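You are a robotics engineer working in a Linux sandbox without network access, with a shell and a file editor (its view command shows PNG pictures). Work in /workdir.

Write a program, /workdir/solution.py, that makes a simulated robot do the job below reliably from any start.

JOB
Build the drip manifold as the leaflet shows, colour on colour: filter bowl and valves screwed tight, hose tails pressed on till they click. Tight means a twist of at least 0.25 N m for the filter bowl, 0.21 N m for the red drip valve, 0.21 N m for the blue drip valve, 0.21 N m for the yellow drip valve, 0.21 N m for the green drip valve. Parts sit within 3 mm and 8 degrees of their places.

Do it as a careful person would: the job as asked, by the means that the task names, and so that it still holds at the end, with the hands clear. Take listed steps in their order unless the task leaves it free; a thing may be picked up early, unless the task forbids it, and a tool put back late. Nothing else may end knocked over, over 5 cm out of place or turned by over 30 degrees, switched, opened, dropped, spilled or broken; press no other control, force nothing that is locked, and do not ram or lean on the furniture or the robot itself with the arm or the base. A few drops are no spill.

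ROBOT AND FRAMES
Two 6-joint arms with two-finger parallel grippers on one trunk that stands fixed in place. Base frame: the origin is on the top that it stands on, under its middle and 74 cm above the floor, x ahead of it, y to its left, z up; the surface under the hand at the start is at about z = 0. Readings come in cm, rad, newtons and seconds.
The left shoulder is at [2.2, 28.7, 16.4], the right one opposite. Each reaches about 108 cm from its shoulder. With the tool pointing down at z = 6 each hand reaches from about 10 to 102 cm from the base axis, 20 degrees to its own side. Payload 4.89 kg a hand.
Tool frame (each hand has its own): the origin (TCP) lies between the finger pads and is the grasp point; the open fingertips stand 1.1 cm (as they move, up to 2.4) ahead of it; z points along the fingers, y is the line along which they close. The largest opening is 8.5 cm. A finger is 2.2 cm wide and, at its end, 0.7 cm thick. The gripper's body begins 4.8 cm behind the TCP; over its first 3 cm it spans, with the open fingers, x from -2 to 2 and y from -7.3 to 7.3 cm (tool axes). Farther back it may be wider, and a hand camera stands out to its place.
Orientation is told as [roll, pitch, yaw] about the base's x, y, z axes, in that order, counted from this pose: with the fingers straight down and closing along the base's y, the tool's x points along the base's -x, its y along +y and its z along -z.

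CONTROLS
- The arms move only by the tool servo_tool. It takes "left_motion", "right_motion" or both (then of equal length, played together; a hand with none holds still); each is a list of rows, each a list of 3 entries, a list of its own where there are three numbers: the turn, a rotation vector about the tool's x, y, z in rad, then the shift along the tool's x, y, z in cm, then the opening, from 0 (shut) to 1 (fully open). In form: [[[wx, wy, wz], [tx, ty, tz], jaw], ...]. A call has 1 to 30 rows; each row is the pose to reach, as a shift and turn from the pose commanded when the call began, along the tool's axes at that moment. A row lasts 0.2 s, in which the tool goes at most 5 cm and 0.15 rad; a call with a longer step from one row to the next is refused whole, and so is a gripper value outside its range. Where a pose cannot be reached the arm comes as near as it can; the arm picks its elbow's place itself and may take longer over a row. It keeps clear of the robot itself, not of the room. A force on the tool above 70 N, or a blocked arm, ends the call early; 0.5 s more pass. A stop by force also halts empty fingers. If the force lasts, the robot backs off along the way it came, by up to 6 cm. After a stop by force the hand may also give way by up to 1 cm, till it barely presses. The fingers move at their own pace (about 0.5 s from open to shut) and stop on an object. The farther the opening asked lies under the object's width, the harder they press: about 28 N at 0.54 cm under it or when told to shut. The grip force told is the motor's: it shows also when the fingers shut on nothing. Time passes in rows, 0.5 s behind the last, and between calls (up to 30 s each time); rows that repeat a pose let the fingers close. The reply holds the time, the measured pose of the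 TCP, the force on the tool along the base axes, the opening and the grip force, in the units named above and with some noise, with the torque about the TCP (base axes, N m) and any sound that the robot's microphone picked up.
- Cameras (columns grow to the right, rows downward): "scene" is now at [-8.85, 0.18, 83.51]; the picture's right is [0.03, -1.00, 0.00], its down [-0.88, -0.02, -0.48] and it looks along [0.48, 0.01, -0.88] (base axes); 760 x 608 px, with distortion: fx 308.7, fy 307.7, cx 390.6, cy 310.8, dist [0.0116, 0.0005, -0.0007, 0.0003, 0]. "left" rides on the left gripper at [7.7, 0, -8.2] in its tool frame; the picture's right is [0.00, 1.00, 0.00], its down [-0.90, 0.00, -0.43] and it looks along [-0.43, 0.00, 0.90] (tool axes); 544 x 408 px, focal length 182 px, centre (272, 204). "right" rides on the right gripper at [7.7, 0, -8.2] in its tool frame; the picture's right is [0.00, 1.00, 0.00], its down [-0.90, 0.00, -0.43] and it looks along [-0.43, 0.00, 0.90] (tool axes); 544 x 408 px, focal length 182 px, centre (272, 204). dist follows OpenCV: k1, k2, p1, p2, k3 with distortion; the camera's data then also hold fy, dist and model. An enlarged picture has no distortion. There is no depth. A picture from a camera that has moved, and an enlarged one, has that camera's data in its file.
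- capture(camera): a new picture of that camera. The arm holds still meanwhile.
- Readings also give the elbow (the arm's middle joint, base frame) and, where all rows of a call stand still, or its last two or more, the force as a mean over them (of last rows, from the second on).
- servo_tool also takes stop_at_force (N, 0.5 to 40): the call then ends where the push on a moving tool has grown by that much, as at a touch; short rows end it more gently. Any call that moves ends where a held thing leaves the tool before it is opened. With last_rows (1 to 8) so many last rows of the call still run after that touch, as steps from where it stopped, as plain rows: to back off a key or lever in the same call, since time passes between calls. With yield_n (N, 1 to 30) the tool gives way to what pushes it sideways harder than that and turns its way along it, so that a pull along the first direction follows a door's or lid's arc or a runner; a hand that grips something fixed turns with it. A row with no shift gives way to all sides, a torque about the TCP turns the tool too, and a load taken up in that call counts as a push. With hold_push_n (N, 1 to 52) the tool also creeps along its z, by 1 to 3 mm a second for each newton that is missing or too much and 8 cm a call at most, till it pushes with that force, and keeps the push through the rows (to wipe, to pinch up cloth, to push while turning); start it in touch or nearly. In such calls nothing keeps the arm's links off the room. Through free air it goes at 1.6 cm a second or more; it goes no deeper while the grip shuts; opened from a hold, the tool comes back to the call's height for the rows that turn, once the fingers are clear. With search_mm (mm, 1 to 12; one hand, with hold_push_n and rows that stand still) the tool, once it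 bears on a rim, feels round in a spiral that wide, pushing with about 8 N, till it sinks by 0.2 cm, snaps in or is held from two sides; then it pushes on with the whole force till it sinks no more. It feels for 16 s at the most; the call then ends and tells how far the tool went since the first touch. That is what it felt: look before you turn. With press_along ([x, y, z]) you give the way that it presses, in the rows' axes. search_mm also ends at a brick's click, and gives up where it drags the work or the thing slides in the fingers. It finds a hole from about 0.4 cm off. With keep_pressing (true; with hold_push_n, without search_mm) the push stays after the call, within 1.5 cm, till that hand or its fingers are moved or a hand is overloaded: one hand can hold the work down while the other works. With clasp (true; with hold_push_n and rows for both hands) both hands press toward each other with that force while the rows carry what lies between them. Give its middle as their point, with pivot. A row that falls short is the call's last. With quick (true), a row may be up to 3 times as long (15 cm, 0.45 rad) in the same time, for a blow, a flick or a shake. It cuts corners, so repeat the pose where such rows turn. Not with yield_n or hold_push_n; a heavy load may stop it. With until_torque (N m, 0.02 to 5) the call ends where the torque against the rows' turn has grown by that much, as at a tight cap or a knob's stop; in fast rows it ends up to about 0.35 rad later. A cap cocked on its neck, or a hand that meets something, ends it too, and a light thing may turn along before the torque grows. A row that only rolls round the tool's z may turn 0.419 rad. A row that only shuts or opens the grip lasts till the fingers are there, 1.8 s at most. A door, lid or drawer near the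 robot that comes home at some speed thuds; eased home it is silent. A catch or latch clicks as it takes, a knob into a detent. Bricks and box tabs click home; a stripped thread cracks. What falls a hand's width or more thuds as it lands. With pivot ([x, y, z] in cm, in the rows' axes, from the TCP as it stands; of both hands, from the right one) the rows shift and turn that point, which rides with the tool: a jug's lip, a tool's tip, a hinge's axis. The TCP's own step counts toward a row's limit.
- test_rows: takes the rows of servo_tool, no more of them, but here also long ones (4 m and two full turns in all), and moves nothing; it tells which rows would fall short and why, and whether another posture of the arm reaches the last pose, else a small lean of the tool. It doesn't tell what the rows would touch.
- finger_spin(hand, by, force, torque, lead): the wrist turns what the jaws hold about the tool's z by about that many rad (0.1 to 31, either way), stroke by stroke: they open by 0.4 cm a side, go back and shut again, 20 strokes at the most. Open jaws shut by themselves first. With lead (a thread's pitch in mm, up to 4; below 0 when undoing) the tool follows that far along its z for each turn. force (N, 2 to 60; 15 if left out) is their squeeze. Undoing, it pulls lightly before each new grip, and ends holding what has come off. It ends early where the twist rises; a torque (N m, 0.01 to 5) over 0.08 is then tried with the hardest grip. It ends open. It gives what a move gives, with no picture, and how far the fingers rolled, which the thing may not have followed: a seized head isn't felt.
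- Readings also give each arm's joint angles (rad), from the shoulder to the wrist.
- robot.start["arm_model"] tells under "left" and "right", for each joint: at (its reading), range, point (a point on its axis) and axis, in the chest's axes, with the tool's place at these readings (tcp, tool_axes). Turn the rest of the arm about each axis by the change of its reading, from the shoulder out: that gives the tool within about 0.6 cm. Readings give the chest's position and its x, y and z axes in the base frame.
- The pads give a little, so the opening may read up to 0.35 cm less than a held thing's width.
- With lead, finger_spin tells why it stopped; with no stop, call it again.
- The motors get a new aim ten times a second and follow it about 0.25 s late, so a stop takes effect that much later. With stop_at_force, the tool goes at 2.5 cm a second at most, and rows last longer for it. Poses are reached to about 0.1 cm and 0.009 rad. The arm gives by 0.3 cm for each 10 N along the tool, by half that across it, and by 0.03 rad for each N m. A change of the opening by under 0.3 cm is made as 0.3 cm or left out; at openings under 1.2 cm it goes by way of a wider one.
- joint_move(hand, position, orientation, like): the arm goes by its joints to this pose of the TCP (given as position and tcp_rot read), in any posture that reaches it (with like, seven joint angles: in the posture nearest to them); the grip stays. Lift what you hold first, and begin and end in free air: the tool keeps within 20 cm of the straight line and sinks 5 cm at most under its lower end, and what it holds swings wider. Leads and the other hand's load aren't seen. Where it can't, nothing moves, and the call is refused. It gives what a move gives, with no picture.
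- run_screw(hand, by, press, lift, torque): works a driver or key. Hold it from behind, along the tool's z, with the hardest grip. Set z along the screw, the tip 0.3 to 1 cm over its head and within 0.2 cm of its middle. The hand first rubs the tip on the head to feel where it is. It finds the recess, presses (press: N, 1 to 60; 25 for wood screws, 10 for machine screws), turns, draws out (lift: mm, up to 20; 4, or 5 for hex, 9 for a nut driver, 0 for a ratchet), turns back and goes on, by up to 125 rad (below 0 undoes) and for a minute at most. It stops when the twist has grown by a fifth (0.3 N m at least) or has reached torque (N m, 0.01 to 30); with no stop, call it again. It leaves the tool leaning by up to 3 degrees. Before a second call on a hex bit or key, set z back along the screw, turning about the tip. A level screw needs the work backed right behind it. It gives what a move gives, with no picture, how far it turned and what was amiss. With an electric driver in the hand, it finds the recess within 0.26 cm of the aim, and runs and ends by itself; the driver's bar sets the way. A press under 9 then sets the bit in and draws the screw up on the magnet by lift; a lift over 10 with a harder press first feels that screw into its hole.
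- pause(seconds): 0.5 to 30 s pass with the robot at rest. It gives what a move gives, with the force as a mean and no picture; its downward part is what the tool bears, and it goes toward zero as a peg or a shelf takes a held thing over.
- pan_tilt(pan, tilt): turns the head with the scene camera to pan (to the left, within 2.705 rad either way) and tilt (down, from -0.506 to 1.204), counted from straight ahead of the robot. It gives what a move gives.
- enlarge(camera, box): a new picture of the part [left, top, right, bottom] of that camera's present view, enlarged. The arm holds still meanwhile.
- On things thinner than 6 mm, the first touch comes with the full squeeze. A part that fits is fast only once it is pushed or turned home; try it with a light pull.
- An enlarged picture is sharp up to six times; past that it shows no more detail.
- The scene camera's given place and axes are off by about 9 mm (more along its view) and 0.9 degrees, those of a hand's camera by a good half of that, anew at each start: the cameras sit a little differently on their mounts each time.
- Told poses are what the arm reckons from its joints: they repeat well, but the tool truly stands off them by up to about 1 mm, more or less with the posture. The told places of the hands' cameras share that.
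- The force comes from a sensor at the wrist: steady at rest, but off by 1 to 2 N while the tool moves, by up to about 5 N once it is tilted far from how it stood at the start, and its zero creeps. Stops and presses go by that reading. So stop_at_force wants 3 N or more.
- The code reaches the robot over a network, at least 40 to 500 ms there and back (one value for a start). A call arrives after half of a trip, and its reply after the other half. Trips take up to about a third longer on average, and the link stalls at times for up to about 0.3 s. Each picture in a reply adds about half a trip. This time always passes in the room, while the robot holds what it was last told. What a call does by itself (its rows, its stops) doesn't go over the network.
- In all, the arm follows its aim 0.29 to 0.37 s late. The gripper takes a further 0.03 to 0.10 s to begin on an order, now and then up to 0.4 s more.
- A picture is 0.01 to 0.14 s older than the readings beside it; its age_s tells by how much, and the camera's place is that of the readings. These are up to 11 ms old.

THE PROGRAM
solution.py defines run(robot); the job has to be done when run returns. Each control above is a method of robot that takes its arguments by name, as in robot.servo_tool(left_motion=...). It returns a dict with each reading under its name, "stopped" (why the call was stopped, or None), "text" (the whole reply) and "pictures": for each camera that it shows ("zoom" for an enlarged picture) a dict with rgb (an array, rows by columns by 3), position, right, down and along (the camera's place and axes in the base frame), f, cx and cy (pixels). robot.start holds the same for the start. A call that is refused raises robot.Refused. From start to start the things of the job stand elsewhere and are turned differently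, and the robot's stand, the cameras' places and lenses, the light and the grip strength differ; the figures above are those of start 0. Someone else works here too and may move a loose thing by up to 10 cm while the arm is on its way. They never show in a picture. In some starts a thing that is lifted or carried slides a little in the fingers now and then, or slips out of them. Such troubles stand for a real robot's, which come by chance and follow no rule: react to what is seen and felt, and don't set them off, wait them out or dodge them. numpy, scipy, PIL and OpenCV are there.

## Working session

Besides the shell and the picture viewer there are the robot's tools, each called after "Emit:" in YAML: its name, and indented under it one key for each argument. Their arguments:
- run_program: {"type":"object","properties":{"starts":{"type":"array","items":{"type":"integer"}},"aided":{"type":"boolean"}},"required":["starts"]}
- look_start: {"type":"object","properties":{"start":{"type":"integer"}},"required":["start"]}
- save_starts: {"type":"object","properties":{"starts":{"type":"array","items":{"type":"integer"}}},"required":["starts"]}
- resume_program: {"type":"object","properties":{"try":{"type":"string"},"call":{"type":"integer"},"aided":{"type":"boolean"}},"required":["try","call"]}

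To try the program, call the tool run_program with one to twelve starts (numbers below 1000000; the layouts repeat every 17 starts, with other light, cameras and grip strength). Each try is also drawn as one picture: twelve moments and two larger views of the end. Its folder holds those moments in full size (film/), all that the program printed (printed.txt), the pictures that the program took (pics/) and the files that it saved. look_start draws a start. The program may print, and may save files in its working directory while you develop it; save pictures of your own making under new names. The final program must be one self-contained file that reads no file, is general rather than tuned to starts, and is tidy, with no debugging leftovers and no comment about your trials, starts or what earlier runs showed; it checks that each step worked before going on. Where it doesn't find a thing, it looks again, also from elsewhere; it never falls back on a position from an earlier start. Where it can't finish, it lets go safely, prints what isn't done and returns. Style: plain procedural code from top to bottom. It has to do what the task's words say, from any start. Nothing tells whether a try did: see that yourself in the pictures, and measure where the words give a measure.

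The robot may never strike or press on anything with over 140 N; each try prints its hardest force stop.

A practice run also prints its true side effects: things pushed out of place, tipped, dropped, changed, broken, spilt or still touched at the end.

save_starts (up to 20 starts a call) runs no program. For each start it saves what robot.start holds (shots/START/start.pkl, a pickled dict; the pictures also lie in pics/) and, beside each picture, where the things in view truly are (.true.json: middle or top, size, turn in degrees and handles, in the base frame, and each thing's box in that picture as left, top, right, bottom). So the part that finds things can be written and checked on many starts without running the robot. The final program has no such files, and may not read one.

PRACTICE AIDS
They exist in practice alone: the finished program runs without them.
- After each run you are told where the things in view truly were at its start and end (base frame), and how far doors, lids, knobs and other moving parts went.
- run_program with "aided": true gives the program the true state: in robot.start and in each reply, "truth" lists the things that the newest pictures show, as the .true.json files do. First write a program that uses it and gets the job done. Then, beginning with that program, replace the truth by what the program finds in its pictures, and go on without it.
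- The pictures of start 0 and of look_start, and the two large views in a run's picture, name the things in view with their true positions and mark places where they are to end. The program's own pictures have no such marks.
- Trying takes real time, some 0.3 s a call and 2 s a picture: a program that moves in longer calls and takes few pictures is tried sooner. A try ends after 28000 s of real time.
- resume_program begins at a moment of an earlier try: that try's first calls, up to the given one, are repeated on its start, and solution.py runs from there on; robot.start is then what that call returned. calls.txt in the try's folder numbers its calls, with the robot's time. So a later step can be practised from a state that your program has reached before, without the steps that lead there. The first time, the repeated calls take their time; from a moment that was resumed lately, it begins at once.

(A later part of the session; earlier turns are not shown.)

Emit:
run_program:
  starts: [155,157,156,158,160,162,164,172,174,175,177,179]
  aided: true

```text
start 155: the program ran to its end; ended at 1389 s after 850 calls; force stops 0; side effects: none; picture: runs/036_start155/film.png
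truly, at the start (base frame, cm): manifold board middle [32.3, 2.0, 4.0], turned -90.0 degrees; filter seal middle [44.8, 23.5, 1.9], turned -90.0 degrees; filter screen middle [49.0, 34.0, 3.7], turned 70.0 degrees; valve washer middle [36.8, 31.0, 1.9], turned -90.0 degrees; valve washer middle [36.8, 23.5, 1.9], turned -90.0 degrees; valve washer middle [29.8, 31.0, 1.9], turned -90.0 degrees; valve washer middle [29.8, 23.5, 1.9], turned -90.0 degrees; filter bowl middle [40.6, 47.1, 4.0], turned 179.0 degrees; red drip valve middle [44.2, -29.9, 3.8], turned 12.0 degrees; red hose tail middle [27.9, -24.9, 3.4], turned 21.0 degrees; blue drip valve middle [47.6, 3.2, 2.9], turned -104.0 degrees; blue hose tail middle [30.5, -40.2, 3.4], turned -62.0 degrees; yellow drip valve middle [48.1, -37.4, 3.8], turned 40.0 degrees; yellow hose tail middle [42.9, -24.5, 3.4], turned 151.0 degrees; green drip valve middle [39.4, -41.3, 3.8], turned -30.0 degrees; green hose tail middle [41.8, -34.9, 3.4], turned -87.0 degrees
truly, at the end (base frame, cm): manifold board middle [32.2, 2.3, 4.0], turned -90.0 degrees; filter seal middle [36.7, 8.9, 6.4], turned -63.0 degrees; filter screen middle [36.8, 8.8, 9.0], turned 162.0 degrees; valve washer middle [28.9, 12.2, 6.4], turned 30.0 degrees; valve washer middle [28.7, -7.6, 6.4], turned -166.0 degrees; filter bowl middle [36.8, 8.9, 10.0], turned -158.0 degrees; red drip valve middle [28.8, 12.3, 9.5], turned -164.0 degrees; red hose tail middle [28.8, 12.2, 13.1], turned 96.0 degrees; blue drip valve middle [28.8, 5.7, 9.5], turned 159.0 degrees; blue hose tail middle [28.8, 5.6, 13.1], turned 58.0 degrees; yellow drip valve middle [28.7, -1.1, 9.5], turned -31.0 degrees; yellow hose tail middle [28.7, -1.0, 13.1],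 turned 61.0 degrees; green drip valve middle [28.7, -7.5, 9.5], turned -175.0 degrees; green hose tail middle [28.7, -7.6, 13.1], turned -163.0 degrees; brown shorts middle [31.1, -58.2, 3.2], its own corners (two of the hem, then the upper outer ends) [[26.8, -54.3, 0.1], [28.8, -65.0, 0.1], [31.6, -66.1, 2.3], [22.5, -55.0, 0.1]], the middle of its top edge [32.5, -66.2, 5.1], 21% lying open; filter parts board middle [33.3, 32.0, 1.1], turned -90.0 degrees
The manifold is built.
real 1435 cpu 47 pics 152 setbacks 0 mounted 15

start 157: the program ran to its end; ended at 1505 s after 957 calls; force stops 0; side effects: none; picture: runs/036_start157/film.png
truly, at the start (base frame, cm): manifold board middle [32.3, 3.2, 4.0], turned -90.0 degrees; filter seal middle [44.8, 23.5, 1.9], turned -90.0 degrees; filter screen middle [41.6, 36.1, 3.7], turned 14.0 degrees; valve washer middle [36.8, 31.0, 1.9], turned -90.0 degrees; valve washer middle [36.8, 23.5, 1.9], turned -90.0 degrees; valve washer middle [29.8, 31.0, 1.9], turned -90.0 degrees; valve washer middle [29.8, 23.5, 1.9], turned -90.0 degrees; filter bowl middle [49.6, 46.8, 3.9], turned -15.0 degrees; red drip valve middle [38.3, -39.1, 3.8], turned 103.0 degrees; red hose tail middle [28.7, -26.5, 3.4], turned 116.0 degrees; blue drip valve middle [46.5, -2.2, 2.9], turned -163.0 degrees; blue hose tail middle [37.4, -33.0, 3.4], turned -75.0 degrees; yellow drip valve middle [56.6, -39.0, 1.4], turned 58.0 degrees; yellow hose tail middle [38.6, -20.7, 3.4], turned -172.0 degrees; green drip valve middle [44.7, -24.6, 3.8], turned -90.0 degrees; green hose tail middle [55.8, -23.8, 1.3], turned -41.0 degrees
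truly, at the end (base frame, cm): manifold board middle [31.9, 3.3, 4.0], turned -91.0 degrees; filter seal middle [36.5, 9.9, 6.4], turned -78.0 degrees; filter screen middle [36.5, 9.8, 9.0], turned 88.0 degrees; valve washer middle [28.3, -6.6, 6.4], turned 176.0 degrees; valve washer middle [28.4, 0.0, 6.4], turned 178.0 degrees; valve washer middle [28.6, 13.3, 6.4], turned 28.0 degrees; filter bowl middle [36.6, 9.8, 10.0], turned 37.0 degrees; red drip valve middle [28.6, 13.3, 9.5], turned 166.0 degrees; red hose tail middle [28.6, 13.2, 13.1], turned -154.0 degrees; blue drip valve middle [28.6, 6.7, 9.5], turned 142.0 degrees; blue hose tail middle [28.5, 6.6, 13.1], turned 15.0 degrees; yellow drip valve middle [28.4, 0.0, 9.5], turned 2.0 degrees; yellow hose tail middle [28.4, 0.0, 13.1], turned 81.0 degrees; green drip valve middle [28.4, -6.5, 9.5], turned 157.0 degrees; green hose tail middle [28.3, -6.6, 13.1], turned 2.0 degrees; brown shorts middle [31.1, -58.2, 3.2], its own corners (two of the hem, then the upper outer ends) [[26.8, -54.3, 0.1], [28.8, -65.0, 0.1], [31.6, -66.1, 2.3], [22.5, -55.0, 0.1]], the middle of its top edge [32.4, -66.2, 5.1], 21% lying open
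The manifold is built.
real 1481 cpu 51 pics 168 setbacks 1 mounted 15

start 156: the program ran to its end; ended at 1398 s after 903 calls; force stops 0; side effects: none; picture: runs/036_start156/film.png
truly, at the start (base frame, cm): manifold board middle [32.3, 12.0, 4.0], turned -90.0 degrees; filter seal middle [44.8, 33.5, 1.9], turned -90.0 degrees; filter screen middle [49.5, 54.8, 3.7], turned -44.0 degrees; valve washer middle [36.8, 41.0, 1.9], turned -90.0 degrees; valve washer middle [36.8, 33.5, 1.9], turned -90.0 degrees; valve washer middle [29.8, 41.0, 1.9], turned -90.0 degrees; valve washer middle [29.8, 33.5, 1.9], turned -90.0 degrees; filter bowl middle [36.2, 51.2, 4.3], turned 105.0 degrees; red drip valve middle [56.4, -25.1, 1.5], turned -140.0 degrees; red hose tail middle [29.7, -16.6, 3.4], turned -67.0 degrees; blue drip valve middle [45.6, 11.5, 2.9], turned 95.0 degrees; blue hose tail middle [33.7, -25.4, 3.4], turned -19.0 degrees; yellow drip valve middle [42.9, -29.8, 3.8], turned -166.0 degrees; yellow hose tail middle [36.1, -10.7, 3.4], turned 8.0 degrees; green drip valve middle [55.6, -17.3, 1.4], turned 89.0 degrees; green hose tail middle [36.8, -19.3, 3.4], turned -19.0 degrees
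truly, at the end (base frame, cm): manifold board middle [32.2, 12.4, 4.0], turned -93.0 degrees; filter seal middle [37.0, 18.7, 6.4], turned -92.0 degrees; filter screen middle [37.1, 18.7, 9.0], turned 11.0 degrees; valve washer middle [28.7, 9.3, 6.4], turned 146.0 degrees; valve washer middle [28.4, 2.6, 6.4], turned 161.0 degrees; valve washer middle [29.3, 22.4, 6.4], turned -5.0 degrees; filter bowl middle [37.1, 18.7, 10.0], turned 139.0 degrees; red drip valve middle [29.3, 22.5, 9.5], turned -174.0 degrees; red hose tail middle [29.3, 22.4, 13.1], turned -10.0 degrees; blue drip valve middle [29.0, 15.9, 9.5], turned 128.0 degrees; blue hose tail middle [29.0, 15.8, 13.1], turned 53.0 degrees; yellow drip valve middle [28.7, 9.3, 9.5], turned 167.0 degrees; yellow hose tail middle [28.6, 9.2, 13.1], turned -114.0 degrees; green drip valve middle [28.3, 2.7, 9.5], turned 169.0 degrees; green hose tail middle [28.3, 2.7, 13.1], turned -127.0 degrees; brown shorts middle [31.1, -48.2, 3.2], its own corners (two of the hem, then the upper outer ends) [[26.8, -44.3, 0.1], [28.8, -55.0, 0.1], [31.6, -56.1, 2.3], [22.5, -45.0, 0.1]], the middle of its top edge [32.4, -56.2, 5.1], 21% lying open
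The manifold is built.
real 1472 cpu 51 pics 158 setbacks 0 mounted 15

start 158: the program ran to its end; ended at 1797 s after 1069 calls; force stops 0; side effects: none; picture: runs/036_start158/film.png
truly, at the start (base frame, cm): manifold board middle [39.2, 12.8, 4.0], turned -83.0 degrees; filter seal middle [44.8, 33.5, 1.9], turned -90.0 degrees; filter screen middle [37.2, 47.2, 3.7], turned 79.0 degrees; valve washer middle [36.8, 41.0, 1.9], turned -90.0 degrees; valve washer middle [36.8, 33.5, 1.9], turned -90.0 degrees; valve washer middle [29.8, 41.0, 1.9], turned -90.0 degrees; valve washer middle [29.8, 33.5, 1.9], turned -90.0 degrees; filter bowl middle [37.9, 54.8, 4.3], turned -132.0 degrees; red drip valve middle [31.3, -22.9, 3.8], turned 74.0 degrees; red hose tail middle [34.0, -11.8, 3.4], turned -100.0 degrees; blue drip valve middle [44.7, -7.8, 3.8], turned -90.0 degrees; blue hose tail middle [44.1, -18.8, 3.4], turned -90.0 degrees; yellow drip valve middle [41.4, -34.9, 1.4], turned 6.0 degrees; yellow hose tail middle [37.1, -6.8, 3.4], turned -63.0 degrees; green drip valve middle [54.7, -17.8, 1.7], turned 107.0 degrees; green hose tail middle [33.0, -36.5, 1.6], turned -179.0 degrees
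truly, at the end (base frame, cm): manifold board middle [39.1, 12.7, 4.0], turned -85.0 degrees; filter seal middle [43.1, 19.7, 6.4], turned 50.0 degrees; filter screen middle [43.1, 19.6, 9.0], turned 127.0 degrees; valve washer middle [36.6, 2.5, 6.4], turned 76.0 degrees; valve washer middle [34.9, 22.2, 6.4], turned 19.0 degrees; valve washer middle [35.5, 15.7, 6.4], turned 63.0 degrees; valve washer middle [36.0, 9.1, 6.4], turned 169.0 degrees; filter bowl middle [43.1, 19.6, 10.0], turned -90.0 degrees; red drip valve middle [34.9, 22.3, 9.5], turned -168.0 degrees; red hose tail middle [34.9, 22.3, 13.1], turned -35.0 degrees; blue drip valve middle [35.4, 15.6, 9.5], turned -50.0 degrees; blue hose tail middle [35.4, 15.7, 13.1], turned -11.0 degrees; yellow drip valve middle [36.0, 9.2, 9.5], turned 161.0 degrees; yellow hose tail middle [36.0, 9.1, 13.1], turned 151.0 degrees; green drip valve middle [36.5, 2.4, 9.5], turned -3.0 degrees; green hose tail middle [36.5, 2.5, 13.1], turned 83.0 degrees
The manifold is built.
real 1713 cpu 64 pics 191 setbacks 3 mounted 15

start 160: the program ran to its end; ended at 1833 s after 995 calls; force stops 0; side effects: none; picture: runs/036_start160/film.png
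truly, at the start (base frame, cm): manifold board middle [32.3, 2.0, 4.0], turned -90.0 degrees; filter seal middle [44.8, 23.5, 1.9], turned -90.0 degrees; filter screen middle [48.8, 33.3, 3.7], turned 30.0 degrees; valve washer middle [36.8, 31.0, 1.9], turned -90.0 degrees; valve washer middle [36.8, 23.5, 1.9], turned -90.0 degrees; valve washer middle [29.8, 31.0, 1.9], turned -90.0 degrees; valve washer middle [29.8, 23.5, 1.9], turned -90.0 degrees; filter bowl middle [38.0, 41.0, 4.3], turned -55.0 degrees; red drip valve middle [54.2, -24.3, 1.4], turned 81.0 degrees; red hose tail middle [38.3, -24.2, 3.4], turned 39.0 degrees; blue drip valve middle [47.8, -6.0, 2.9], turned -148.0 degrees; blue hose tail middle [55.4, -37.8, 1.3], turned 96.0 degrees; yellow drip valve middle [30.9, -36.8, 3.8], turned 10.0 degrees; yellow hose tail middle [29.2, -16.7, 3.4], turned -2.0 degrees; green drip valve middle [38.8, -36.6, 3.8], turned 65.0 degrees; green hose tail middle [37.6, -31.2, 3.4], turned 44.0 degrees
truly, at the end (base frame, cm): manifold board middle [32.1, 1.6, 4.0], turned -90.0 degrees; filter seal middle [36.7, 8.2, 6.4], turned -50.0 degrees; filter screen middle [36.7, 8.1, 9.0], turned 119.0 degrees; valve washer middle [28.8, 5.0, 6.4], turned -31.0 degrees; valve washer middle [28.6, -8.3, 6.4], turned -166.0 degrees; valve washer middle [28.8, 11.5, 6.4], turned 28.0 degrees; valve washer middle [28.7, -1.7, 6.4], turned -166.0 degrees; filter bowl middle [36.7, 8.2, 10.0], turned 10.0 degrees; red drip valve middle [28.8, 11.4, 9.5], turned 17.0 degrees; red hose tail middle [28.8, 11.5, 13.1], turned 121.0 degrees; blue drip valve middle [28.7, 4.9, 9.5], turned -54.0 degrees; blue hose tail middle [28.7, 4.9, 13.1], turned -67.0 degrees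; yellow drip valve middle [28.6, -1.7, 9.5], turned -30.0 degrees; yellow hose tail middle [28.7, -1.7, 13.1], turned -142.0 degrees; green drip valve middle [28.6, -8.4, 9.5], turned -12.0 degrees; green hose tail middle [28.6, -8.3, 13.1], turned -73.0 degrees
The manifold is built.
real 1730 cpu 85 pics 182 setbacks 0 mounted 15

start 162: the program ran to its end; ended at 1629 s after 1126 calls; force stops 0; side effects: none; picture: runs/036_start162/film.png
truly, at the start (base frame, cm): manifold board middle [32.3, 2.0, 4.0], turned -90.0 degrees; filter seal middle [44.8, 23.5, 1.9], turned -90.0 degrees; filter screen middle [31.2, 42.5, 3.7], turned -108.0 degrees; valve washer middle [36.8, 31.0, 1.9], turned -90.0 degrees; valve washer middle [36.8, 23.5, 1.9], turned -90.0 degrees; valve washer middle [29.8, 31.0, 1.9], turned -90.0 degrees; valve washer middle [29.8, 23.5, 1.9], turned -90.0 degrees; filter bowl middle [46.1, 46.7, 4.1], turned 12.0 degrees; red drip valve middle [42.6, -29.8, 3.8], turned -146.0 degrees; red hose tail middle [37.1, -26.5, 3.4], turned 77.0 degrees; blue drip valve middle [47.8, -18.7, 3.8], turned 116.0 degrees; blue hose tail middle [30.5, -27.9, 3.4], turned 126.0 degrees; yellow drip valve middle [46.9, -40.7, 3.8], turned 88.0 degrees; yellow hose tail middle [34.2, -20.8, 3.4], turned 29.0 degrees; green drip valve middle [34.3, -33.5, 3.8], turned 103.0 degrees; green hose tail middle [56.5, -26.6, 2.5], turned -100.0 degrees
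truly, at the end (base frame, cm): manifold board middle [32.7, 2.3, 4.0], turned -91.0 degrees; filter seal middle [37.4, 8.7, 6.4], turned -51.0 degrees; valve washer middle [29.0, -7.6, 6.4], turned 178.0 degrees; valve washer middle [29.4, 5.7, 6.4], turned -17.0 degrees; valve washer middle [29.5, 12.2, 6.4], turned 44.0 degrees; filter bowl middle [37.4, 8.7, 10.0], turned 19.0 degrees; red drip valve middle [29.5, 12.2, 9.5], turned 8.0 degrees; red hose tail middle [29.5, 12.2, 13.1], turned 158.0 degrees; blue drip valve middle [29.4, 5.7, 9.5], turned 151.0 degrees; blue hose tail middle [29.4, 5.6, 13.1], turned -145.0 degrees; yellow drip valve middle [29.2, -1.0, 9.5], turned 3.0 degrees; yellow hose tail middle [29.2, -1.0, 13.1], turned -49.0 degrees; green drip valve middle [29.0, -7.6, 9.5], turned 1.0 degrees; green hose tail middle [29.0, -7.6, 13.1], turned 124.0 degrees; brown shorts middle [31.1, -58.2, 3.2], its own corners (two of the hem, then the upper outer ends) [[26.8, -54.3, 0.1], [28.8, -65.0, 0.1], [31.6, -66.1, 2.3], [22.5, -55.0, 0.1]], the middle of its top edge [32.4, -66.2, 5.1], 21% lying open; filter parts board middle [33.3, 32.0, 1.1], turned -90.0 degrees
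The manifold is built.
real 1607 cpu 105 pics 244 setbacks 1 mounted 15

start 164: the program ran to its end; ended at 1451 s after 851 calls; force stops 0; side effects: none; picture: runs/036_start164/film.png
truly, at the start (base frame, cm): manifold board middle [32.3, 2.0, 4.0], turned -90.0 degrees; filter seal middle [44.8, 23.5, 1.9], turned -90.0 degrees; filter screen middle [42.0, 33.8, 3.7], turned 101.0 degrees; valve washer middle [36.8, 31.0, 1.9], turned -90.0 degrees; valve washer middle [36.8, 23.5, 1.9], turned -90.0 degrees; valve washer middle [29.8, 31.0, 1.9], turned -90.0 degrees; valve washer middle [29.8, 23.5, 1.9], turned -90.0 degrees; filter bowl middle [45.8, 47.3, 4.0], turned 91.0 degrees; red drip valve middle [32.4, -32.2, 3.8], turned -13.0 degrees; red hose tail middle [29.9, -25.3, 3.4], turned 105.0 degrees; blue drip valve middle [47.7, -9.7, 2.9], turned 174.0 degrees; blue hose tail middle [46.5, -21.3, 3.4], turned -1.0 degrees; yellow drip valve middle [46.5, -40.3, 3.8], turned -157.0 degrees; yellow hose tail middle [29.8, -18.7, 3.4], turned -68.0 degrees; green drip valve middle [54.9, -27.5, 1.5], turned -105.0 degrees; green hose tail middle [38.0, -28.4, 3.4], turned 180.0 degrees
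truly, at the end (base frame, cm): manifold board middle [32.4, 1.2, 4.0], turned -88.0 degrees; filter seal middle [36.7, 7.9, 6.4], turned -45.0 degrees; filter screen middle [36.8, 7.9, 9.0], turned -167.0 degrees; valve washer middle [28.9, 4.4, 6.4], turned -29.0 degrees; valve washer middle [29.4, -8.9, 6.4], turned -164.0 degrees; valve washer middle [28.7, 10.9, 6.4], turned 32.0 degrees; filter bowl middle [36.8, 7.9, 10.0], turned 130.0 degrees; red drip valve middle [28.7, 10.9, 9.5], turned 38.0 degrees; red hose tail middle [28.7, 10.9, 13.1], turned -179.0 degrees; blue drip valve middle [29.0, 4.4, 9.5], turned 135.0 degrees; blue hose tail middle [28.9, 4.3, 13.1], turned 76.0 degrees; yellow drip valve middle [29.2, -2.2, 9.5], turned 150.0 degrees; yellow hose tail middle [29.2, -2.2, 13.1], turned 158.0 degrees; green drip valve middle [29.4, -8.9, 9.5], turned -13.0 degrees; green hose tail middle [29.4, -8.8, 13.1], turned 91.0 degrees; brown shorts middle [31.1, -58.2, 3.2], its own corners (two of the hem, then the upper outer ends) [[26.8, -54.3, 0.1], [28.8, -65.0, 0.1], [31.6, -66.1, 2.3], [22.5, -55.0, 0.1]], the middle of its top edge [32.4, -66.2, 5.1], 21% lying open
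The manifold is built.
real 1391 cpu 48 pics 156 setbacks 0 mounted 15

start 172: the program ran to its end; ended at 1433 s after 928 calls; force stops 0; side effects: none; picture: runs/036_start172/film.png
truly, at the start (base frame, cm): manifold board middle [32.3, 2.0, 4.0], turned -90.0 degrees; filter seal middle [44.8, 23.5, 1.9], turned -90.0 degrees; filter screen middle [49.0, 34.0, 3.7], turned 70.0 degrees; valve washer middle [36.8, 31.0, 1.9], turned -90.0 degrees; valve washer middle [36.8, 23.5, 1.9], turned -90.0 degrees; valve washer middle [29.8, 31.0, 1.9], turned -90.0 degrees; valve washer middle [29.8, 23.5, 1.9], turned -90.0 degrees; filter bowl middle [40.6, 47.1, 4.0], turned 179.0 degrees; red drip valve middle [44.2, -29.9, 3.8], turned 11.0 degrees; red hose tail middle [27.9, -24.9, 3.4], turned 21.0 degrees; blue drip valve middle [47.6, 3.2, 2.9], turned -105.0 degrees; blue hose tail middle [30.5, -40.2, 3.4], turned -62.0 degrees; yellow drip valve middle [48.0, -37.4, 3.8], turned 40.0 degrees; yellow hose tail middle [42.9, -24.6, 3.4], turned 151.0 degrees; green drip valve middle [39.3, -41.3, 3.8], turned -30.0 degrees; green hose tail middle [41.8, -34.9, 3.4], turned -87.0 degrees
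truly, at the end (base frame, cm): manifold board middle [31.6, 1.6, 4.0], turned -88.0 degrees; filter seal middle [36.0, 8.4, 6.4], turned -59.0 degrees; filter screen middle [36.0, 8.4, 9.0], turned 161.0 degrees; valve washer middle [28.2, 4.9, 6.4], turned -27.0 degrees; valve washer middle [28.5, -8.4, 6.4], turned -164.0 degrees; valve washer middle [28.0, 11.5, 6.4], turned 31.0 degrees; filter bowl middle [36.0, 8.4, 10.0], turned -157.0 degrees; red drip valve middle [27.9, 11.5, 9.5], turned -168.0 degrees; red hose tail middle [27.9, 11.4, 13.1], turned 104.0 degrees; blue drip valve middle [28.1, 4.8, 9.5], turned -22.0 degrees; blue hose tail middle [28.1, 4.8, 13.1], turned -173.0 degrees; yellow drip valve middle [28.3, -1.8, 9.5], turned -25.0 degrees; yellow hose tail middle [28.3, -1.8, 13.1], turned 63.0 degrees; green drip valve middle [28.5, -8.3, 9.5], turned -172.0 degrees; green hose tail middle [28.5, -8.3, 13.1], turned -162.0 degrees; brown shorts middle [31.1, -58.2, 3.2], its own corners (two of the hem, then the upper outer ends) [[26.8, -54.3, 0.1], [28.8, -65.0, 0.1], [31.6, -66.1, 2.3], [22.5, -55.0, 0.1]], the middle of its top edge [32.4, -66.2, 5.1], 21% lying open
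The manifold is built.
real 1418 cpu 46 pics 165 setbacks 1 mounted 15

start 174: the program ran to its end; ended at 1499 s after 923 calls; force stops 0; side effects: none; picture: runs/036_start174/film.png
truly, at the start (base frame, cm): manifold board middle [32.3, 3.2, 4.0], turned -90.0 degrees; filter seal middle [44.8, 23.5, 1.9], turned -90.0 degrees; filter screen middle [41.6, 36.1, 3.7], turned 14.0 degrees; valve washer middle [36.8, 31.0, 1.9], turned -90.0 degrees; valve washer middle [36.8, 23.5, 1.9], turned -90.0 degrees; valve washer middle [29.8, 31.0, 1.9], turned -90.0 degrees; valve washer middle [29.8, 23.5, 1.9], turned -90.0 degrees; filter bowl middle [49.6, 46.9, 3.9], turned -15.0 degrees; red drip valve middle [38.3, -39.1, 3.8], turned 103.0 degrees; red hose tail middle [28.7, -26.5, 3.4], turned 116.0 degrees; blue drip valve middle [46.5, -2.2, 2.9], turned -163.0 degrees; blue hose tail middle [37.4, -33.0, 3.4], turned -75.0 degrees; yellow drip valve middle [56.6, -38.9, 1.4], turned 58.0 degrees; yellow hose tail middle [38.6, -20.7, 3.4], turned -172.0 degrees; green drip valve middle [44.7, -24.6, 3.8], turned -90.0 degrees; green hose tail middle [55.8, -23.8, 1.3], turned -41.0 degrees
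truly, at the end (base frame, cm): manifold board middle [32.4, 3.3, 4.0], turned -89.0 degrees; filter seal middle [36.9, 9.9, 6.4], turned -46.0 degrees; filter screen middle [36.9, 9.9, 9.0], turned 91.0 degrees; valve washer middle [29.0, -6.7, 6.4], turned -179.0 degrees; valve washer middle [28.9, 13.1, 6.4], turned 74.0 degrees; valve washer middle [29.1, -0.1, 6.4], turned -179.0 degrees; valve washer middle [29.0, 6.5, 6.4], turned 14.0 degrees; filter bowl middle [36.9, 9.9, 10.0], turned 37.0 degrees; red drip valve middle [28.9, 13.2, 9.5], turned -176.0 degrees; red hose tail middle [28.9, 13.1, 13.1], turned -154.0 degrees; blue drip valve middle [29.0, 6.6, 9.5], turned 142.0 degrees; blue hose tail middle [28.9, 6.5, 13.1], turned 15.0 degrees; yellow drip valve middle [29.0, -0.2, 9.5], turned 5.0 degrees; yellow hose tail middle [29.0, -0.1, 13.1], turned 81.0 degrees; green drip valve middle [29.1, -6.6, 9.5], turned 152.0 degrees; green hose tail middle [29.1, -6.7, 13.1], turned -148.0 degrees
The manifold is built.
real 1461 cpu 51 pics 162 setbacks 0 mounted 15

start 175: the program ran to its end; ended at 1543 s after 1029 calls; force stops 0; side effects: none; picture: runs/036_start175/film.png
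truly, at the start (base frame, cm): manifold board middle [39.2, 12.8, 4.0], turned -83.0 degrees; filter seal middle [44.8, 33.5, 1.9], turned -90.0 degrees; filter screen middle [37.2, 47.2, 3.7], turned 79.0 degrees; valve washer middle [36.8, 41.0, 1.9], turned -90.0 degrees; valve washer middle [36.8, 33.5, 1.9], turned -90.0 degrees; valve washer middle [29.8, 41.0, 1.9], turned -90.0 degrees; valve washer middle [29.8, 33.5, 1.9], turned -90.0 degrees; filter bowl middle [37.9, 54.8, 4.3], turned -132.0 degrees; red drip valve middle [31.3, -22.9, 3.8], turned 74.0 degrees; red hose tail middle [34.0, -11.8, 3.4], turned -100.0 degrees; blue drip valve middle [44.7, -7.8, 3.8], turned -90.0 degrees; blue hose tail middle [44.1, -18.8, 3.4], turned -90.0 degrees; yellow drip valve middle [41.4, -34.9, 1.4], turned 6.0 degrees; yellow hose tail middle [37.1, -6.8, 3.4], turned -63.0 degrees; green drip valve middle [54.7, -17.8, 1.7], turned 107.0 degrees; green hose tail middle [33.0, -36.5, 1.6], turned -179.0 degrees
truly, at the end (base frame, cm): manifold board middle [39.2, 13.5, 4.0], turned -84.0 degrees; filter seal middle [43.1, 20.6, 6.4], turned 61.0 degrees; filter screen middle [43.0, 20.5, 9.0], turned 130.0 degrees; valve washer middle [36.8, 3.3, 6.4], turned 171.0 degrees; valve washer middle [36.2, 9.8, 6.4], turned 171.0 degrees; valve washer middle [34.7, 22.9, 6.4], turned 6.0 degrees; filter bowl middle [43.0, 20.5, 10.0], turned -89.0 degrees; red drip valve middle [34.7, 23.0, 9.5], turned -155.0 degrees; red hose tail middle [34.7, 22.9, 13.1], turned -35.0 degrees; blue drip valve middle [35.4, 16.3, 9.5], turned -48.0 degrees; blue hose tail middle [35.4, 16.4, 13.1], turned -9.0 degrees; yellow drip valve middle [36.1, 9.9, 9.5], turned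 -180.0 degrees; yellow hose tail middle [36.1, 9.8, 13.1], turned 169.0 degrees; green drip valve middle [36.9, 3.2, 9.5], turned 12.0 degrees; green hose tail middle [36.8, 3.3, 13.1], turned 21.0 degrees; brown shorts middle [31.1, -48.2, 3.2], its own corners (two of the hem, then the upper outer ends) [[26.8, -44.3, 0.1], [28.8, -55.0, 0.1], [31.6, -56.1, 2.3], [22.5, -45.0, 0.1]], the middle of its top edge [32.4, -56.2, 5.1], 21% lying open
The manifold is built.
real 1552 cpu 58 pics 172 setbacks 0 mounted 15

start 177: the program ran to its end; ended at 1578 s after 972 calls; force stops 0; side effects: none; picture: runs/036_start177/film.png
truly, at the start (base frame, cm): manifold board middle [32.3, 2.0, 4.0], turned -90.0 degrees; filter seal middle [44.8, 23.5, 1.9], turned -90.0 degrees; filter screen middle [48.8, 33.3, 3.7], turned 30.0 degrees; valve washer middle [36.8, 31.0, 1.9], turned -90.0 degrees; valve washer middle [36.8, 23.5, 1.9], turned -90.0 degrees; valve washer middle [29.8, 31.0, 1.9], turned -90.0 degrees; valve washer middle [29.8, 23.5, 1.9], turned -90.0 degrees; filter bowl middle [38.0, 41.0, 4.3], turned -55.0 degrees; red drip valve middle [54.2, -24.3, 1.4], turned 81.0 degrees; red hose tail middle [38.3, -24.1, 3.4], turned 39.0 degrees; blue drip valve middle [47.8, -6.0, 2.9], turned -148.0 degrees; blue hose tail middle [55.5, -37.8, 1.3], turned 96.0 degrees; yellow drip valve middle [30.9, -36.8, 3.8], turned 10.0 degrees; yellow hose tail middle [29.2, -16.7, 3.4], turned -2.0 degrees; green drip valve middle [38.8, -36.6, 3.8], turned 65.0 degrees; green hose tail middle [37.6, -31.2, 3.4], turned 44.0 degrees
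truly, at the end (base frame, cm): manifold board middle [32.2, 1.6, 4.0], turned -89.0 degrees; filter seal middle [36.7, 8.3, 6.4], turned -81.0 degrees; filter screen middle [36.7, 8.2, 9.0], turned 121.0 degrees; valve washer middle [29.0, -8.3, 6.4], turned -164.0 degrees; valve washer middle [28.8, -1.8, 6.4], turned -165.0 degrees; valve washer middle [28.7, 11.4, 6.4], turned 45.0 degrees; filter bowl middle [36.7, 8.2, 10.0], turned 10.0 degrees; red drip valve middle [28.7, 11.4, 9.5], turned 15.0 degrees; red hose tail middle [28.7, 11.4, 13.1], turned 114.0 degrees; blue drip valve middle [28.7, 4.8, 9.5], turned -53.0 degrees; blue hose tail middle [28.8, 4.8, 13.1], turned -71.0 degrees; yellow drip valve middle [28.8, -1.8, 9.5], turned -28.0 degrees; yellow hose tail middle [28.9, -1.8, 13.1], turned -152.0 degrees; green drip valve middle [29.0, -8.4, 9.5], turned 1.0 degrees; green hose tail middle [29.0, -8.4, 13.1], turned -44.0 degrees; brown shorts middle [31.1, -58.2, 3.2], its own corners (two of the hem, then the upper outer ends) [[26.8, -54.3, 0.1], [28.8, -65.0, 0.1], [31.6, -66.1, 2.3], [22.5, -55.0, 0.1]], the middle of its top edge [32.5, -66.2, 5.1], 21% lying open
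The manifold is built.
real 1557 cpu 56 pics 175 setbacks 1 mounted 15

start 179: the program ran to its end; ended at 1337 s after 894 calls; force stops 0; side effects: none; picture: runs/036_start179/film.png
truly, at the start (base frame, cm): manifold board middle [32.3, 2.0, 4.0], turned -90.0 degrees; filter seal middle [44.8, 23.5, 1.9], turned -90.0 degrees; filter screen middle [31.2, 42.5, 3.7], turned -108.0 degrees; valve washer middle [36.8, 31.0, 1.9], turned -90.0 degrees; valve washer middle [36.8, 23.5, 1.9], turned -90.0 degrees; valve washer middle [29.8, 31.0, 1.9], turned -90.0 degrees; valve washer middle [29.8, 23.5, 1.9], turned -90.0 degrees; filter bowl middle [46.1, 46.7, 4.1], turned 12.0 degrees; red drip valve middle [42.6, -29.8, 3.8], turned -146.0 degrees; red hose tail middle [37.1, -26.5, 3.4], turned 77.0 degrees; blue drip valve middle [47.8, -18.6, 3.8], turned 116.0 degrees; blue hose tail middle [30.5, -27.9, 3.4], turned 126.0 degrees; yellow drip valve middle [46.9, -40.7, 3.8], turned 88.0 degrees; yellow hose tail middle [34.2, -20.8, 3.4], turned 29.0 degrees; green drip valve middle [34.3, -33.5, 3.8], turned 103.0 degrees; green hose tail middle [56.5, -26.6, 2.5], turned -100.0 degrees
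truly, at the end (base frame, cm): manifold board middle [32.3, 1.4, 4.0], turned -89.0 degrees; filter seal middle [36.7, 8.2, 6.4], turned -57.0 degrees; filter screen middle [36.7, 8.1, 9.0], turned -46.0 degrees; valve washer middle [28.9, 4.6, 6.4], turned -29.0 degrees; valve washer middle [29.2, -8.6, 6.4], turned -165.0 degrees; valve washer middle [28.7, 11.1, 6.4], turned 31.0 degrees; valve washer middle [29.0, -2.0, 6.4], turned -165.0 degrees; filter bowl middle [36.8, 8.1, 10.0], turned 19.0 degrees; red drip valve middle [28.7, 11.1, 9.5], turned 6.0 degrees; red hose tail middle [28.7, 11.2, 13.1], turned 168.0 degrees; blue drip valve middle [28.9, 4.6, 9.5], turned 152.0 degrees; blue hose tail middle [28.9, 4.6, 13.1], turned -143.0 degrees; yellow drip valve middle [29.0, -2.1, 9.5], turned 7.0 degrees; yellow hose tail middle [29.0, -2.0, 13.1], turned -45.0 degrees; green drip valve middle [29.2, -8.7, 9.5], turned 5.0 degrees; green hose tail middle [29.2, -8.6, 13.1], turned 170.0 degrees
The manifold is built.
real 1455 cpu 44 pics 157 setbacks 1 mounted 15
```

```bash
cd /workdir; cp -r src /tmp/src_v36; for s in 157 158 162 172 177 179; do echo == $s; grep "LOCATE\|PRINT\|PLAN_\|TAKE_STOCK\|CHECK_GRIP\|SEEN_ON" runs/036_start$s/log.txt | grep -B4 -A7 "Setback" | cut -c1-170; done
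```

```text
== 157
[702 1145.4] LOCATE green tail mid [ 55.74 -23.75   1.18] tilt 104.8 like 0.82 ERR [-0.06  0.05 -0.12] ttilt 104 cpu 0.5
[703 1145.4] PLAN_GRASP slant None w 2.7 cost 12.3 at [ 55.73 -24.35   3.48] lean [ 0.25 -0.08  0.  ] twist -0.07 cpu 0.2
[716 1163.8] CHECK_GRIP green tail mid [ 55.72 -23.7    4.22] tilt 104.7 like 0.87 ERR [-0.08  0.   -0.08] ttilt 104 inhand [ 2.63 -0.02  1.58] [-0.94  0.01  0.33] best 0
[717 1163.8] PLAN_SET_DOWN at [ 58.63 -36.38   3.79] lean [ 0.24 -0.23  0.  ] part tilt 1.57 cpu 0.8
[718 1166.9] PRINT Setback: it slipped out of the fingers
[733 1185.8] TAKE_STOCK yta0.87 bta0.92 rta0.81 gta0.86 cpu 0.5
[739 1194.1] TAKE_STOCK yta0.87 bta0.92 rta0.81 gta0.78 cpu 0.0
[739 1194.1] LOCATE green tail mid [ 55.26 -21.93   1.38] tilt 87.3 like 0.79 ERR [-0.04  0.07 -0.12] ttilt 90 cpu 1.3
[740 1194.1] PLAN_GRASP slant None w 1.14 cost 11.2 at [ 56.86 -24.13   3.19] lean [0.62 0.05 0.  ] twist -0.28 cpu 0.3
[753 1213.7] CHECK_GRIP green tail mid [ 55.27 -21.96   4.48] tilt 88.0 like 0.62 ERR [-0.03  0.04 -0.02] ttilt 91 inhand [4.01 0.02 3.78] [-0.92 -0.   -0.38] best 0.67 c
[754 1213.7] PLAN_SET_DOWN at [ 58.56 -28.06   5.84] lean [ 0.83 -0.35  0.  ] part tilt 0.28 cpu 1.2
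[771 1244.5] TAKE_STOCK yta0.87 bta0.92 rta0.81 gta0.79 cpu 0.1
== 158
[254 428.3] PRINT Mounting the orange washer.
[260 437.9] TAKE_STOCK owa0.89 owa0.92 owa0.93 owa0.96 gva0.83 yva0.87 bva0.83 rva0.88 gta0.89 yta0.87 bta0.87 rta0.93 cpu 0.1
[260 437.9] LOCATE orange washer mid [36.88 40.94  1.92] tilt 0.0 like 0.89 ERR [ 0.08 -0.06  0.02] ttilt 0 cpu 0.5
[261 437.9] PLAN_GRASP slant 0 w 3.3 cost 0.0 at [36.88 40.94  3.67] lean [0. 0. 0.] twist -0.13 cpu 0.2
[272 456.9] PRINT Setback: it slipped out of the fingers
[287 475.7] TAKE_STOCK owa0.96 owa0.95 owa0.98 gva0.83 yva0.87 bva0.82 rva0.88 gta0.89 yta0.81 bta0.87 rta0.93 owa0.98 cpu 0.3
[293 483.5] TAKE_STOCK owa0.94 owa0.95 owa0.92 gva0.83 yva0.87 bva0.82 rva0.88 gta0.89 yta0.81 bta0.87 rta0.93 owa0.91 cpu 0.1
[293 483.5] LOCATE orange washer mid [36.91 26.37  2.35] tilt 0.0 like 0.91 ERR [ 0.01 -0.03  0.05] ttilt 0 cpu 1.2
[294 483.5] PLAN_GRASP slant 0 w 3.3 cost 17.9 at [37.06 26.95  4.1 ] lean [0. 0. 0.] twist 1.38 cpu 0.5
[294 483.5] PLAN_GRASP slant 0 w 3.3 cost 17.9 at [37.06 26.95  4.1 ] lean [0. 0. 0.] twist 1.38 cpu 0.6
[310 509.8] CHECK_GRIP orange washer mid [36.94  2.82 13.23] tilt 3.6 like 0.94 ERR [-0.06 -0.08  0.03] ttilt 5 inhand [0.58 0.02 2.14] [-0.07 -0.   -1.  ] best 0.94 cpu 
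[319 523.5] SEEN_ON_PLACE orange washer mid [36.92  2.8   6.5 ] tilt 0.1 like 0.86 ERR [ 0.02 -0.1   0.1 ] ttilt 0 cpu 0.4
--
[817 1408.7] LOCATE green tail mid [ 53.07 -41.61   1.41] tilt 91.3 like 0.85 ERR [ 0.17 -0.01 -0.09] ttilt 90 cpu 0.5
[818 1408.7] PLAN_GRASP slant 1.1 w 2.88 cost 3.8 at [ 52.78 -41.72   2.62] lean [-0.19  0.46  0.  ] twist -2.61 cpu 0.3
[829 1429.3] CHECK_GRIP green tail mid [ 53.03 -41.71   4.43] tilt 90.2 like 0.54 ERR [ 0.13 -0.01 -0.07] ttilt 90 inhand [-1.51  0.02  2.12] [ 0.88  0.   -0.47] best 0.5
[830 1429.3] PLAN_SET_DOWN at [ 54.07 -42.47   2.71] lean [0.35 0.84 0.  ] part tilt 0.17 cpu 1.2
[831 1436.5] PRINT Setback: it slipped out of the fingers
[846 1456.6] TAKE_STOCK yta0.89 bta0.82 rta0.89 gta0.92 cpu 0.4
[852 1464.7] TAKE_STOCK yta0.89 bta0.82 rta0.89 gta0.81 cpu 0.0
[852 1464.7] LOCATE green tail mid [ 50.14 -49.34   1.4 ] tilt 91.0 like 0.81 ERR [ 0.14 -0.04 -0.1 ] ttilt 90 cpu 1.2
[853 1464.7] PLAN_GRASP slant 1.2 w 2.88 cost 5.6 at [ 50.32 -48.94   2.66] lean [ 0.35 -0.16  0.  ] twist 1.79 cpu 0.3
[866 1485.2] CHECK_GRIP green tail mid [ 50.17 -49.21   4.45] tilt 90.2 like 0.58 ERR [ 0.17  0.09 -0.05] ttilt 90 inhand [-1.56 -0.03  1.89] [ 0.93 -0.   -0.38] best 0.5
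[867 1485.2] PLAN_SET_DOWN at [ 54.14 -48.43   2.75] lean [0.35 0.84 0.  ] part tilt 0.28 cpu 1.0
[868 1488.8] PRINT Setback: it slipped out of the fingers
[883 1509.2] TAKE_STOCK yta0.89 bta0.93 rta0.89 gta0.89 cpu 0.1
[889 1516.8] TAKE_STOCK yta0.89 bta0.93 rta0.89 gta0.90 cpu 0.0
[889 1516.8] LOCATE green tail mid [ 51.51 -43.61   2.45] tilt 0.0 like 0.90 ERR [ 0.21 -0.01 -0.05] ttilt 0 cpu 0.9
[890 1516.8] PLAN_GRASP slant 0 w 2.88 cost 0.0 at [ 51.51 -43.61   3.25] lean [0. 0. 0.] twist 0.06 cpu 0.3
[904 1538.3] CHECK_GRIP green tail mid [36.73  2.55 19.86] tilt 0.2 like 0.35 ERR [ 0.03 -0.05 -0.04] ttilt 0 inhand [0.07 0.02 3.26] [-0.  0. -1.] best 0.42 cpu 0.2
[914 1558.9] SEEN_ON_PLACE green tail mid [36.61  2.53 13.27] tilt 0.6 like 0.84 ERR [ 0.11  0.03 -0.03] ttilt 0 cpu 0.4
[925 1573.3] SEEN_ON_PLACE green tail mid [36.65  2.54 13.18] tilt 0.3 like 0.87 ERR [0.15 0.04 0.08] ttilt 0 cpu 0.4
== 162
[791 1217.8] TAKE_STOCK bta0.00 rta0.71 cpu 0.5
[829 1262.5] TAKE_STOCK bta0.00 rta0.71 cpu 2.8
[891 1337.0] TAKE_STOCK bta0.74 rta0.75 cpu 0.8
[903 1351.8] TAKE_STOCK bta0.00 rta0.75 cpu 0.1
[903 1351.8] PRINT Setback: it is nowhere to be seen
[918 1369.5] TAKE_STOCK bta0.00 rta0.75 cpu 0.1
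[956 1414.2] TAKE_STOCK bta0.00 rta0.75 cpu 2.9
[1018 1488.4] TAKE_STOCK bta0.73 rta0.75 cpu 0.8
[1030 1503.3] TAKE_STOCK bta0.53 rta0.75 cpu 0.5
[1030 1503.3] LOCATE blue tail mid [ 30.43 -27.85   3.37] tilt 0.0 like 0.53 ERR [-0.07  0.05 -0.03] ttilt 0 cpu 7.8
[1031 1503.3] PLAN_GRASP slant 0 w 2.88 cost 0.0 at [ 30.43 -27.85   4.17] lean [ 0. -0.  0.] twist -0.06 cpu 0.3
[1048 1526.0] CHECK_GRIP blue tail mid [29.04  5.76 19.83] tilt 0.1 like 0.29 ERR [-0.06  0.06 -0.07] ttilt 1 inhand [-0.15  0.05  3.32] [ 0.  0. -1.] best 0.31 cpu 0.2
== 172
[752 1180.3] PRINT Mounting the blue tail.
[758 1189.7] TAKE_STOCK bta0.87 rta0.81 cpu 0.1
[758 1189.7] LOCATE blue tail mid [ 30.46 -40.35   3.36] tilt 0.0 like 0.87 ERR [-0.04 -0.15 -0.04] ttilt 0 cpu 0.6
[759 1189.7] PLAN_GRASP slant 0.17 w 2.88 cost 0.8 at [ 30.72 -40.5    4.14] lean [0.09 0.15 0.  ] twist -0.04 cpu 0.4
[773 1210.9] PRINT Setback: it slipped out of the fingers
[788 1228.7] TAKE_STOCK rta0.88 bta0.83 cpu 0.6
[794 1236.3] TAKE_STOCK rta0.88 bta0.89 cpu 0.0
[794 1236.3] LOCATE blue tail mid [ 37.74 -29.63   2.15] tilt 104.3 like 0.89 ERR [ 0.04 -0.13 -0.05] ttilt 104 cpu 1.5
[795 1236.3] PLAN_GRASP slant -1.9 w 2.88 cost 5.8 at [ 36.72 -29.64   3.72] lean [ 0.   -0.08  0.  ] twist 0.02 cpu 0.2
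[808 1254.0] CHECK_GRIP blue tail mid [ 37.74 -29.64   5.13] tilt 105.1 like 0.67 ERR [ 0.04 -0.04 -0.17] ttilt 103 inhand [ 1.42 -0.05  0.79] [-0.94  0.01  0.33] best 0.
[809 1254.0] PLAN_SET_DOWN at [ 59.52 -37.33   2.66] lean [0.31 0.13 0.  ] part tilt 1.57 cpu 0.7
[820 1277.5] TAKE_STOCK rta0.88 bta0.87 cpu 0.0
== 177
[452 723.7] PRINT Mounting the yellow valve.
[464 740.7] TAKE_STOCK yva0.86 bva0.90 rva0.86 gta0.86 yta0.91 bta0.91 rta0.92 cpu 0.2
[464 740.7] LOCATE yellow valve mid [ 30.95 -36.66   3.75] tilt 0.4 like 0.86 ERR [ 0.05  0.14 -0.05] ttilt 0 cpu 1.9
[465 740.7] PLAN_GRASP slant 0.17 w 3.2 cost 1.2 at [ 31.1 -36.9   4.1] lean [0.14 0.09 0.  ] twist -0.60 cpu 0.3
[468 747.2] PRINT Setback: it is no longer where it was
[483 767.4] TAKE_STOCK yva0.92 bva0.90 rva0.79 gta0.81 yta0.89 bta0.86 rta0.83 cpu 0.4
[489 775.3] TAKE_STOCK yva0.78 bva0.90 rva0.79 gta0.84 yta0.89 bta0.86 rta0.89 cpu 0.1
[489 775.3] LOCATE yellow valve mid [ 32.09 -30.15   3.79] tilt 0.0 like 0.79 ERR [-0.01  0.05 -0.01] ttilt 0 cpu 1.5
[490 775.3] PLAN_GRASP slant 0 w 3.2 cost 2.2 at [ 32.09 -30.15   4.15] lean [0. 0. 0.] twist -1.01 cpu 0.3
[504 797.6] CHECK_GRIP yellow valve mid [28.68 -1.45 15.61] tilt 0.3 like 0.93 ERR [-0.02  0.05 -0.09] ttilt 0 inhand [0.02 0.03 3.24] [ 0.01  0.01 -1.  ] best 0.93 cpu 0
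[513 810.2] SEEN_ON_PLACE yellow valve mid [28.73 -1.44 10.02] tilt 0.1 like 0.92 ERR [0.03 0.06 0.02] ttilt 0 cpu 0.3
[552 893.4] SEEN_ON_PLACE yellow valve mid [28.74 -1.65  9.49] tilt 0.1 like 0.92 ERR [ 0.04  0.05 -0.01] ttilt 0 cpu 0.3
== 179
[669 1035.9] PRINT Mounting the green tail.
[675 1045.3] TAKE_STOCK gta0.85 yta0.92 bta0.93 rta0.93 cpu 0.0
[675 1045.3] LOCATE green tail mid [ 56.52 -26.79   2.48] tilt 0.0 like 0.85 ERR [ 0.02 -0.19 -0.02] ttilt 0 cpu 0.5
[676 1045.3] PLAN_GRASP slant 0 w 2.88 cost 0.1 at [ 56.52 -26.79   3.28] lean [0. 0. 0.] twist 0.74 cpu 0.3
[687 1062.4] PRINT Setback: the fingers missed it
[702 1081.6] TAKE_STOCK gta0.90 yta0.92 bta0.93 rta0.93 cpu 0.1
[708 1089.3] TAKE_STOCK gta0.87 yta0.92 bta0.93 rta0.93 cpu 0.0
[708 1089.3] LOCATE green tail mid [ 57.09 -35.86   2.44] tilt 0.0 like 0.87 ERR [ 0.09 -0.16 -0.06] ttilt 0 cpu 1.8
[709 1089.3] PLAN_GRASP slant 0 w 2.88 cost 0.0 at [ 57.09 -35.86   3.24] lean [0. 0. 0.] twist 0.13 cpu 0.4
[725 1110.8] CHECK_GRIP green tail mid [29.4  -8.79 19.84] tilt 0.4 like 0.85 ERR [-0.   -0.09 -0.06] ttilt 0 inhand [-0.1  -0.03  3.22] [ 0.  0. -1.] best 0.85 cpu 0.1
[738 1129.8] SEEN_ON_PLACE green tail mid [29.28 -8.74 13.34] tilt 0.4 like 0.91 ERR [ 0.08 -0.04  0.04] ttilt 0 cpu 0.4
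[749 1142.5] SEEN_ON_PLACE green tail mid [29.23 -8.75 13.16] tilt 0.3 like 0.89 ERR [ 0.03 -0.15  0.06] ttilt 0 cpu 0.4
```

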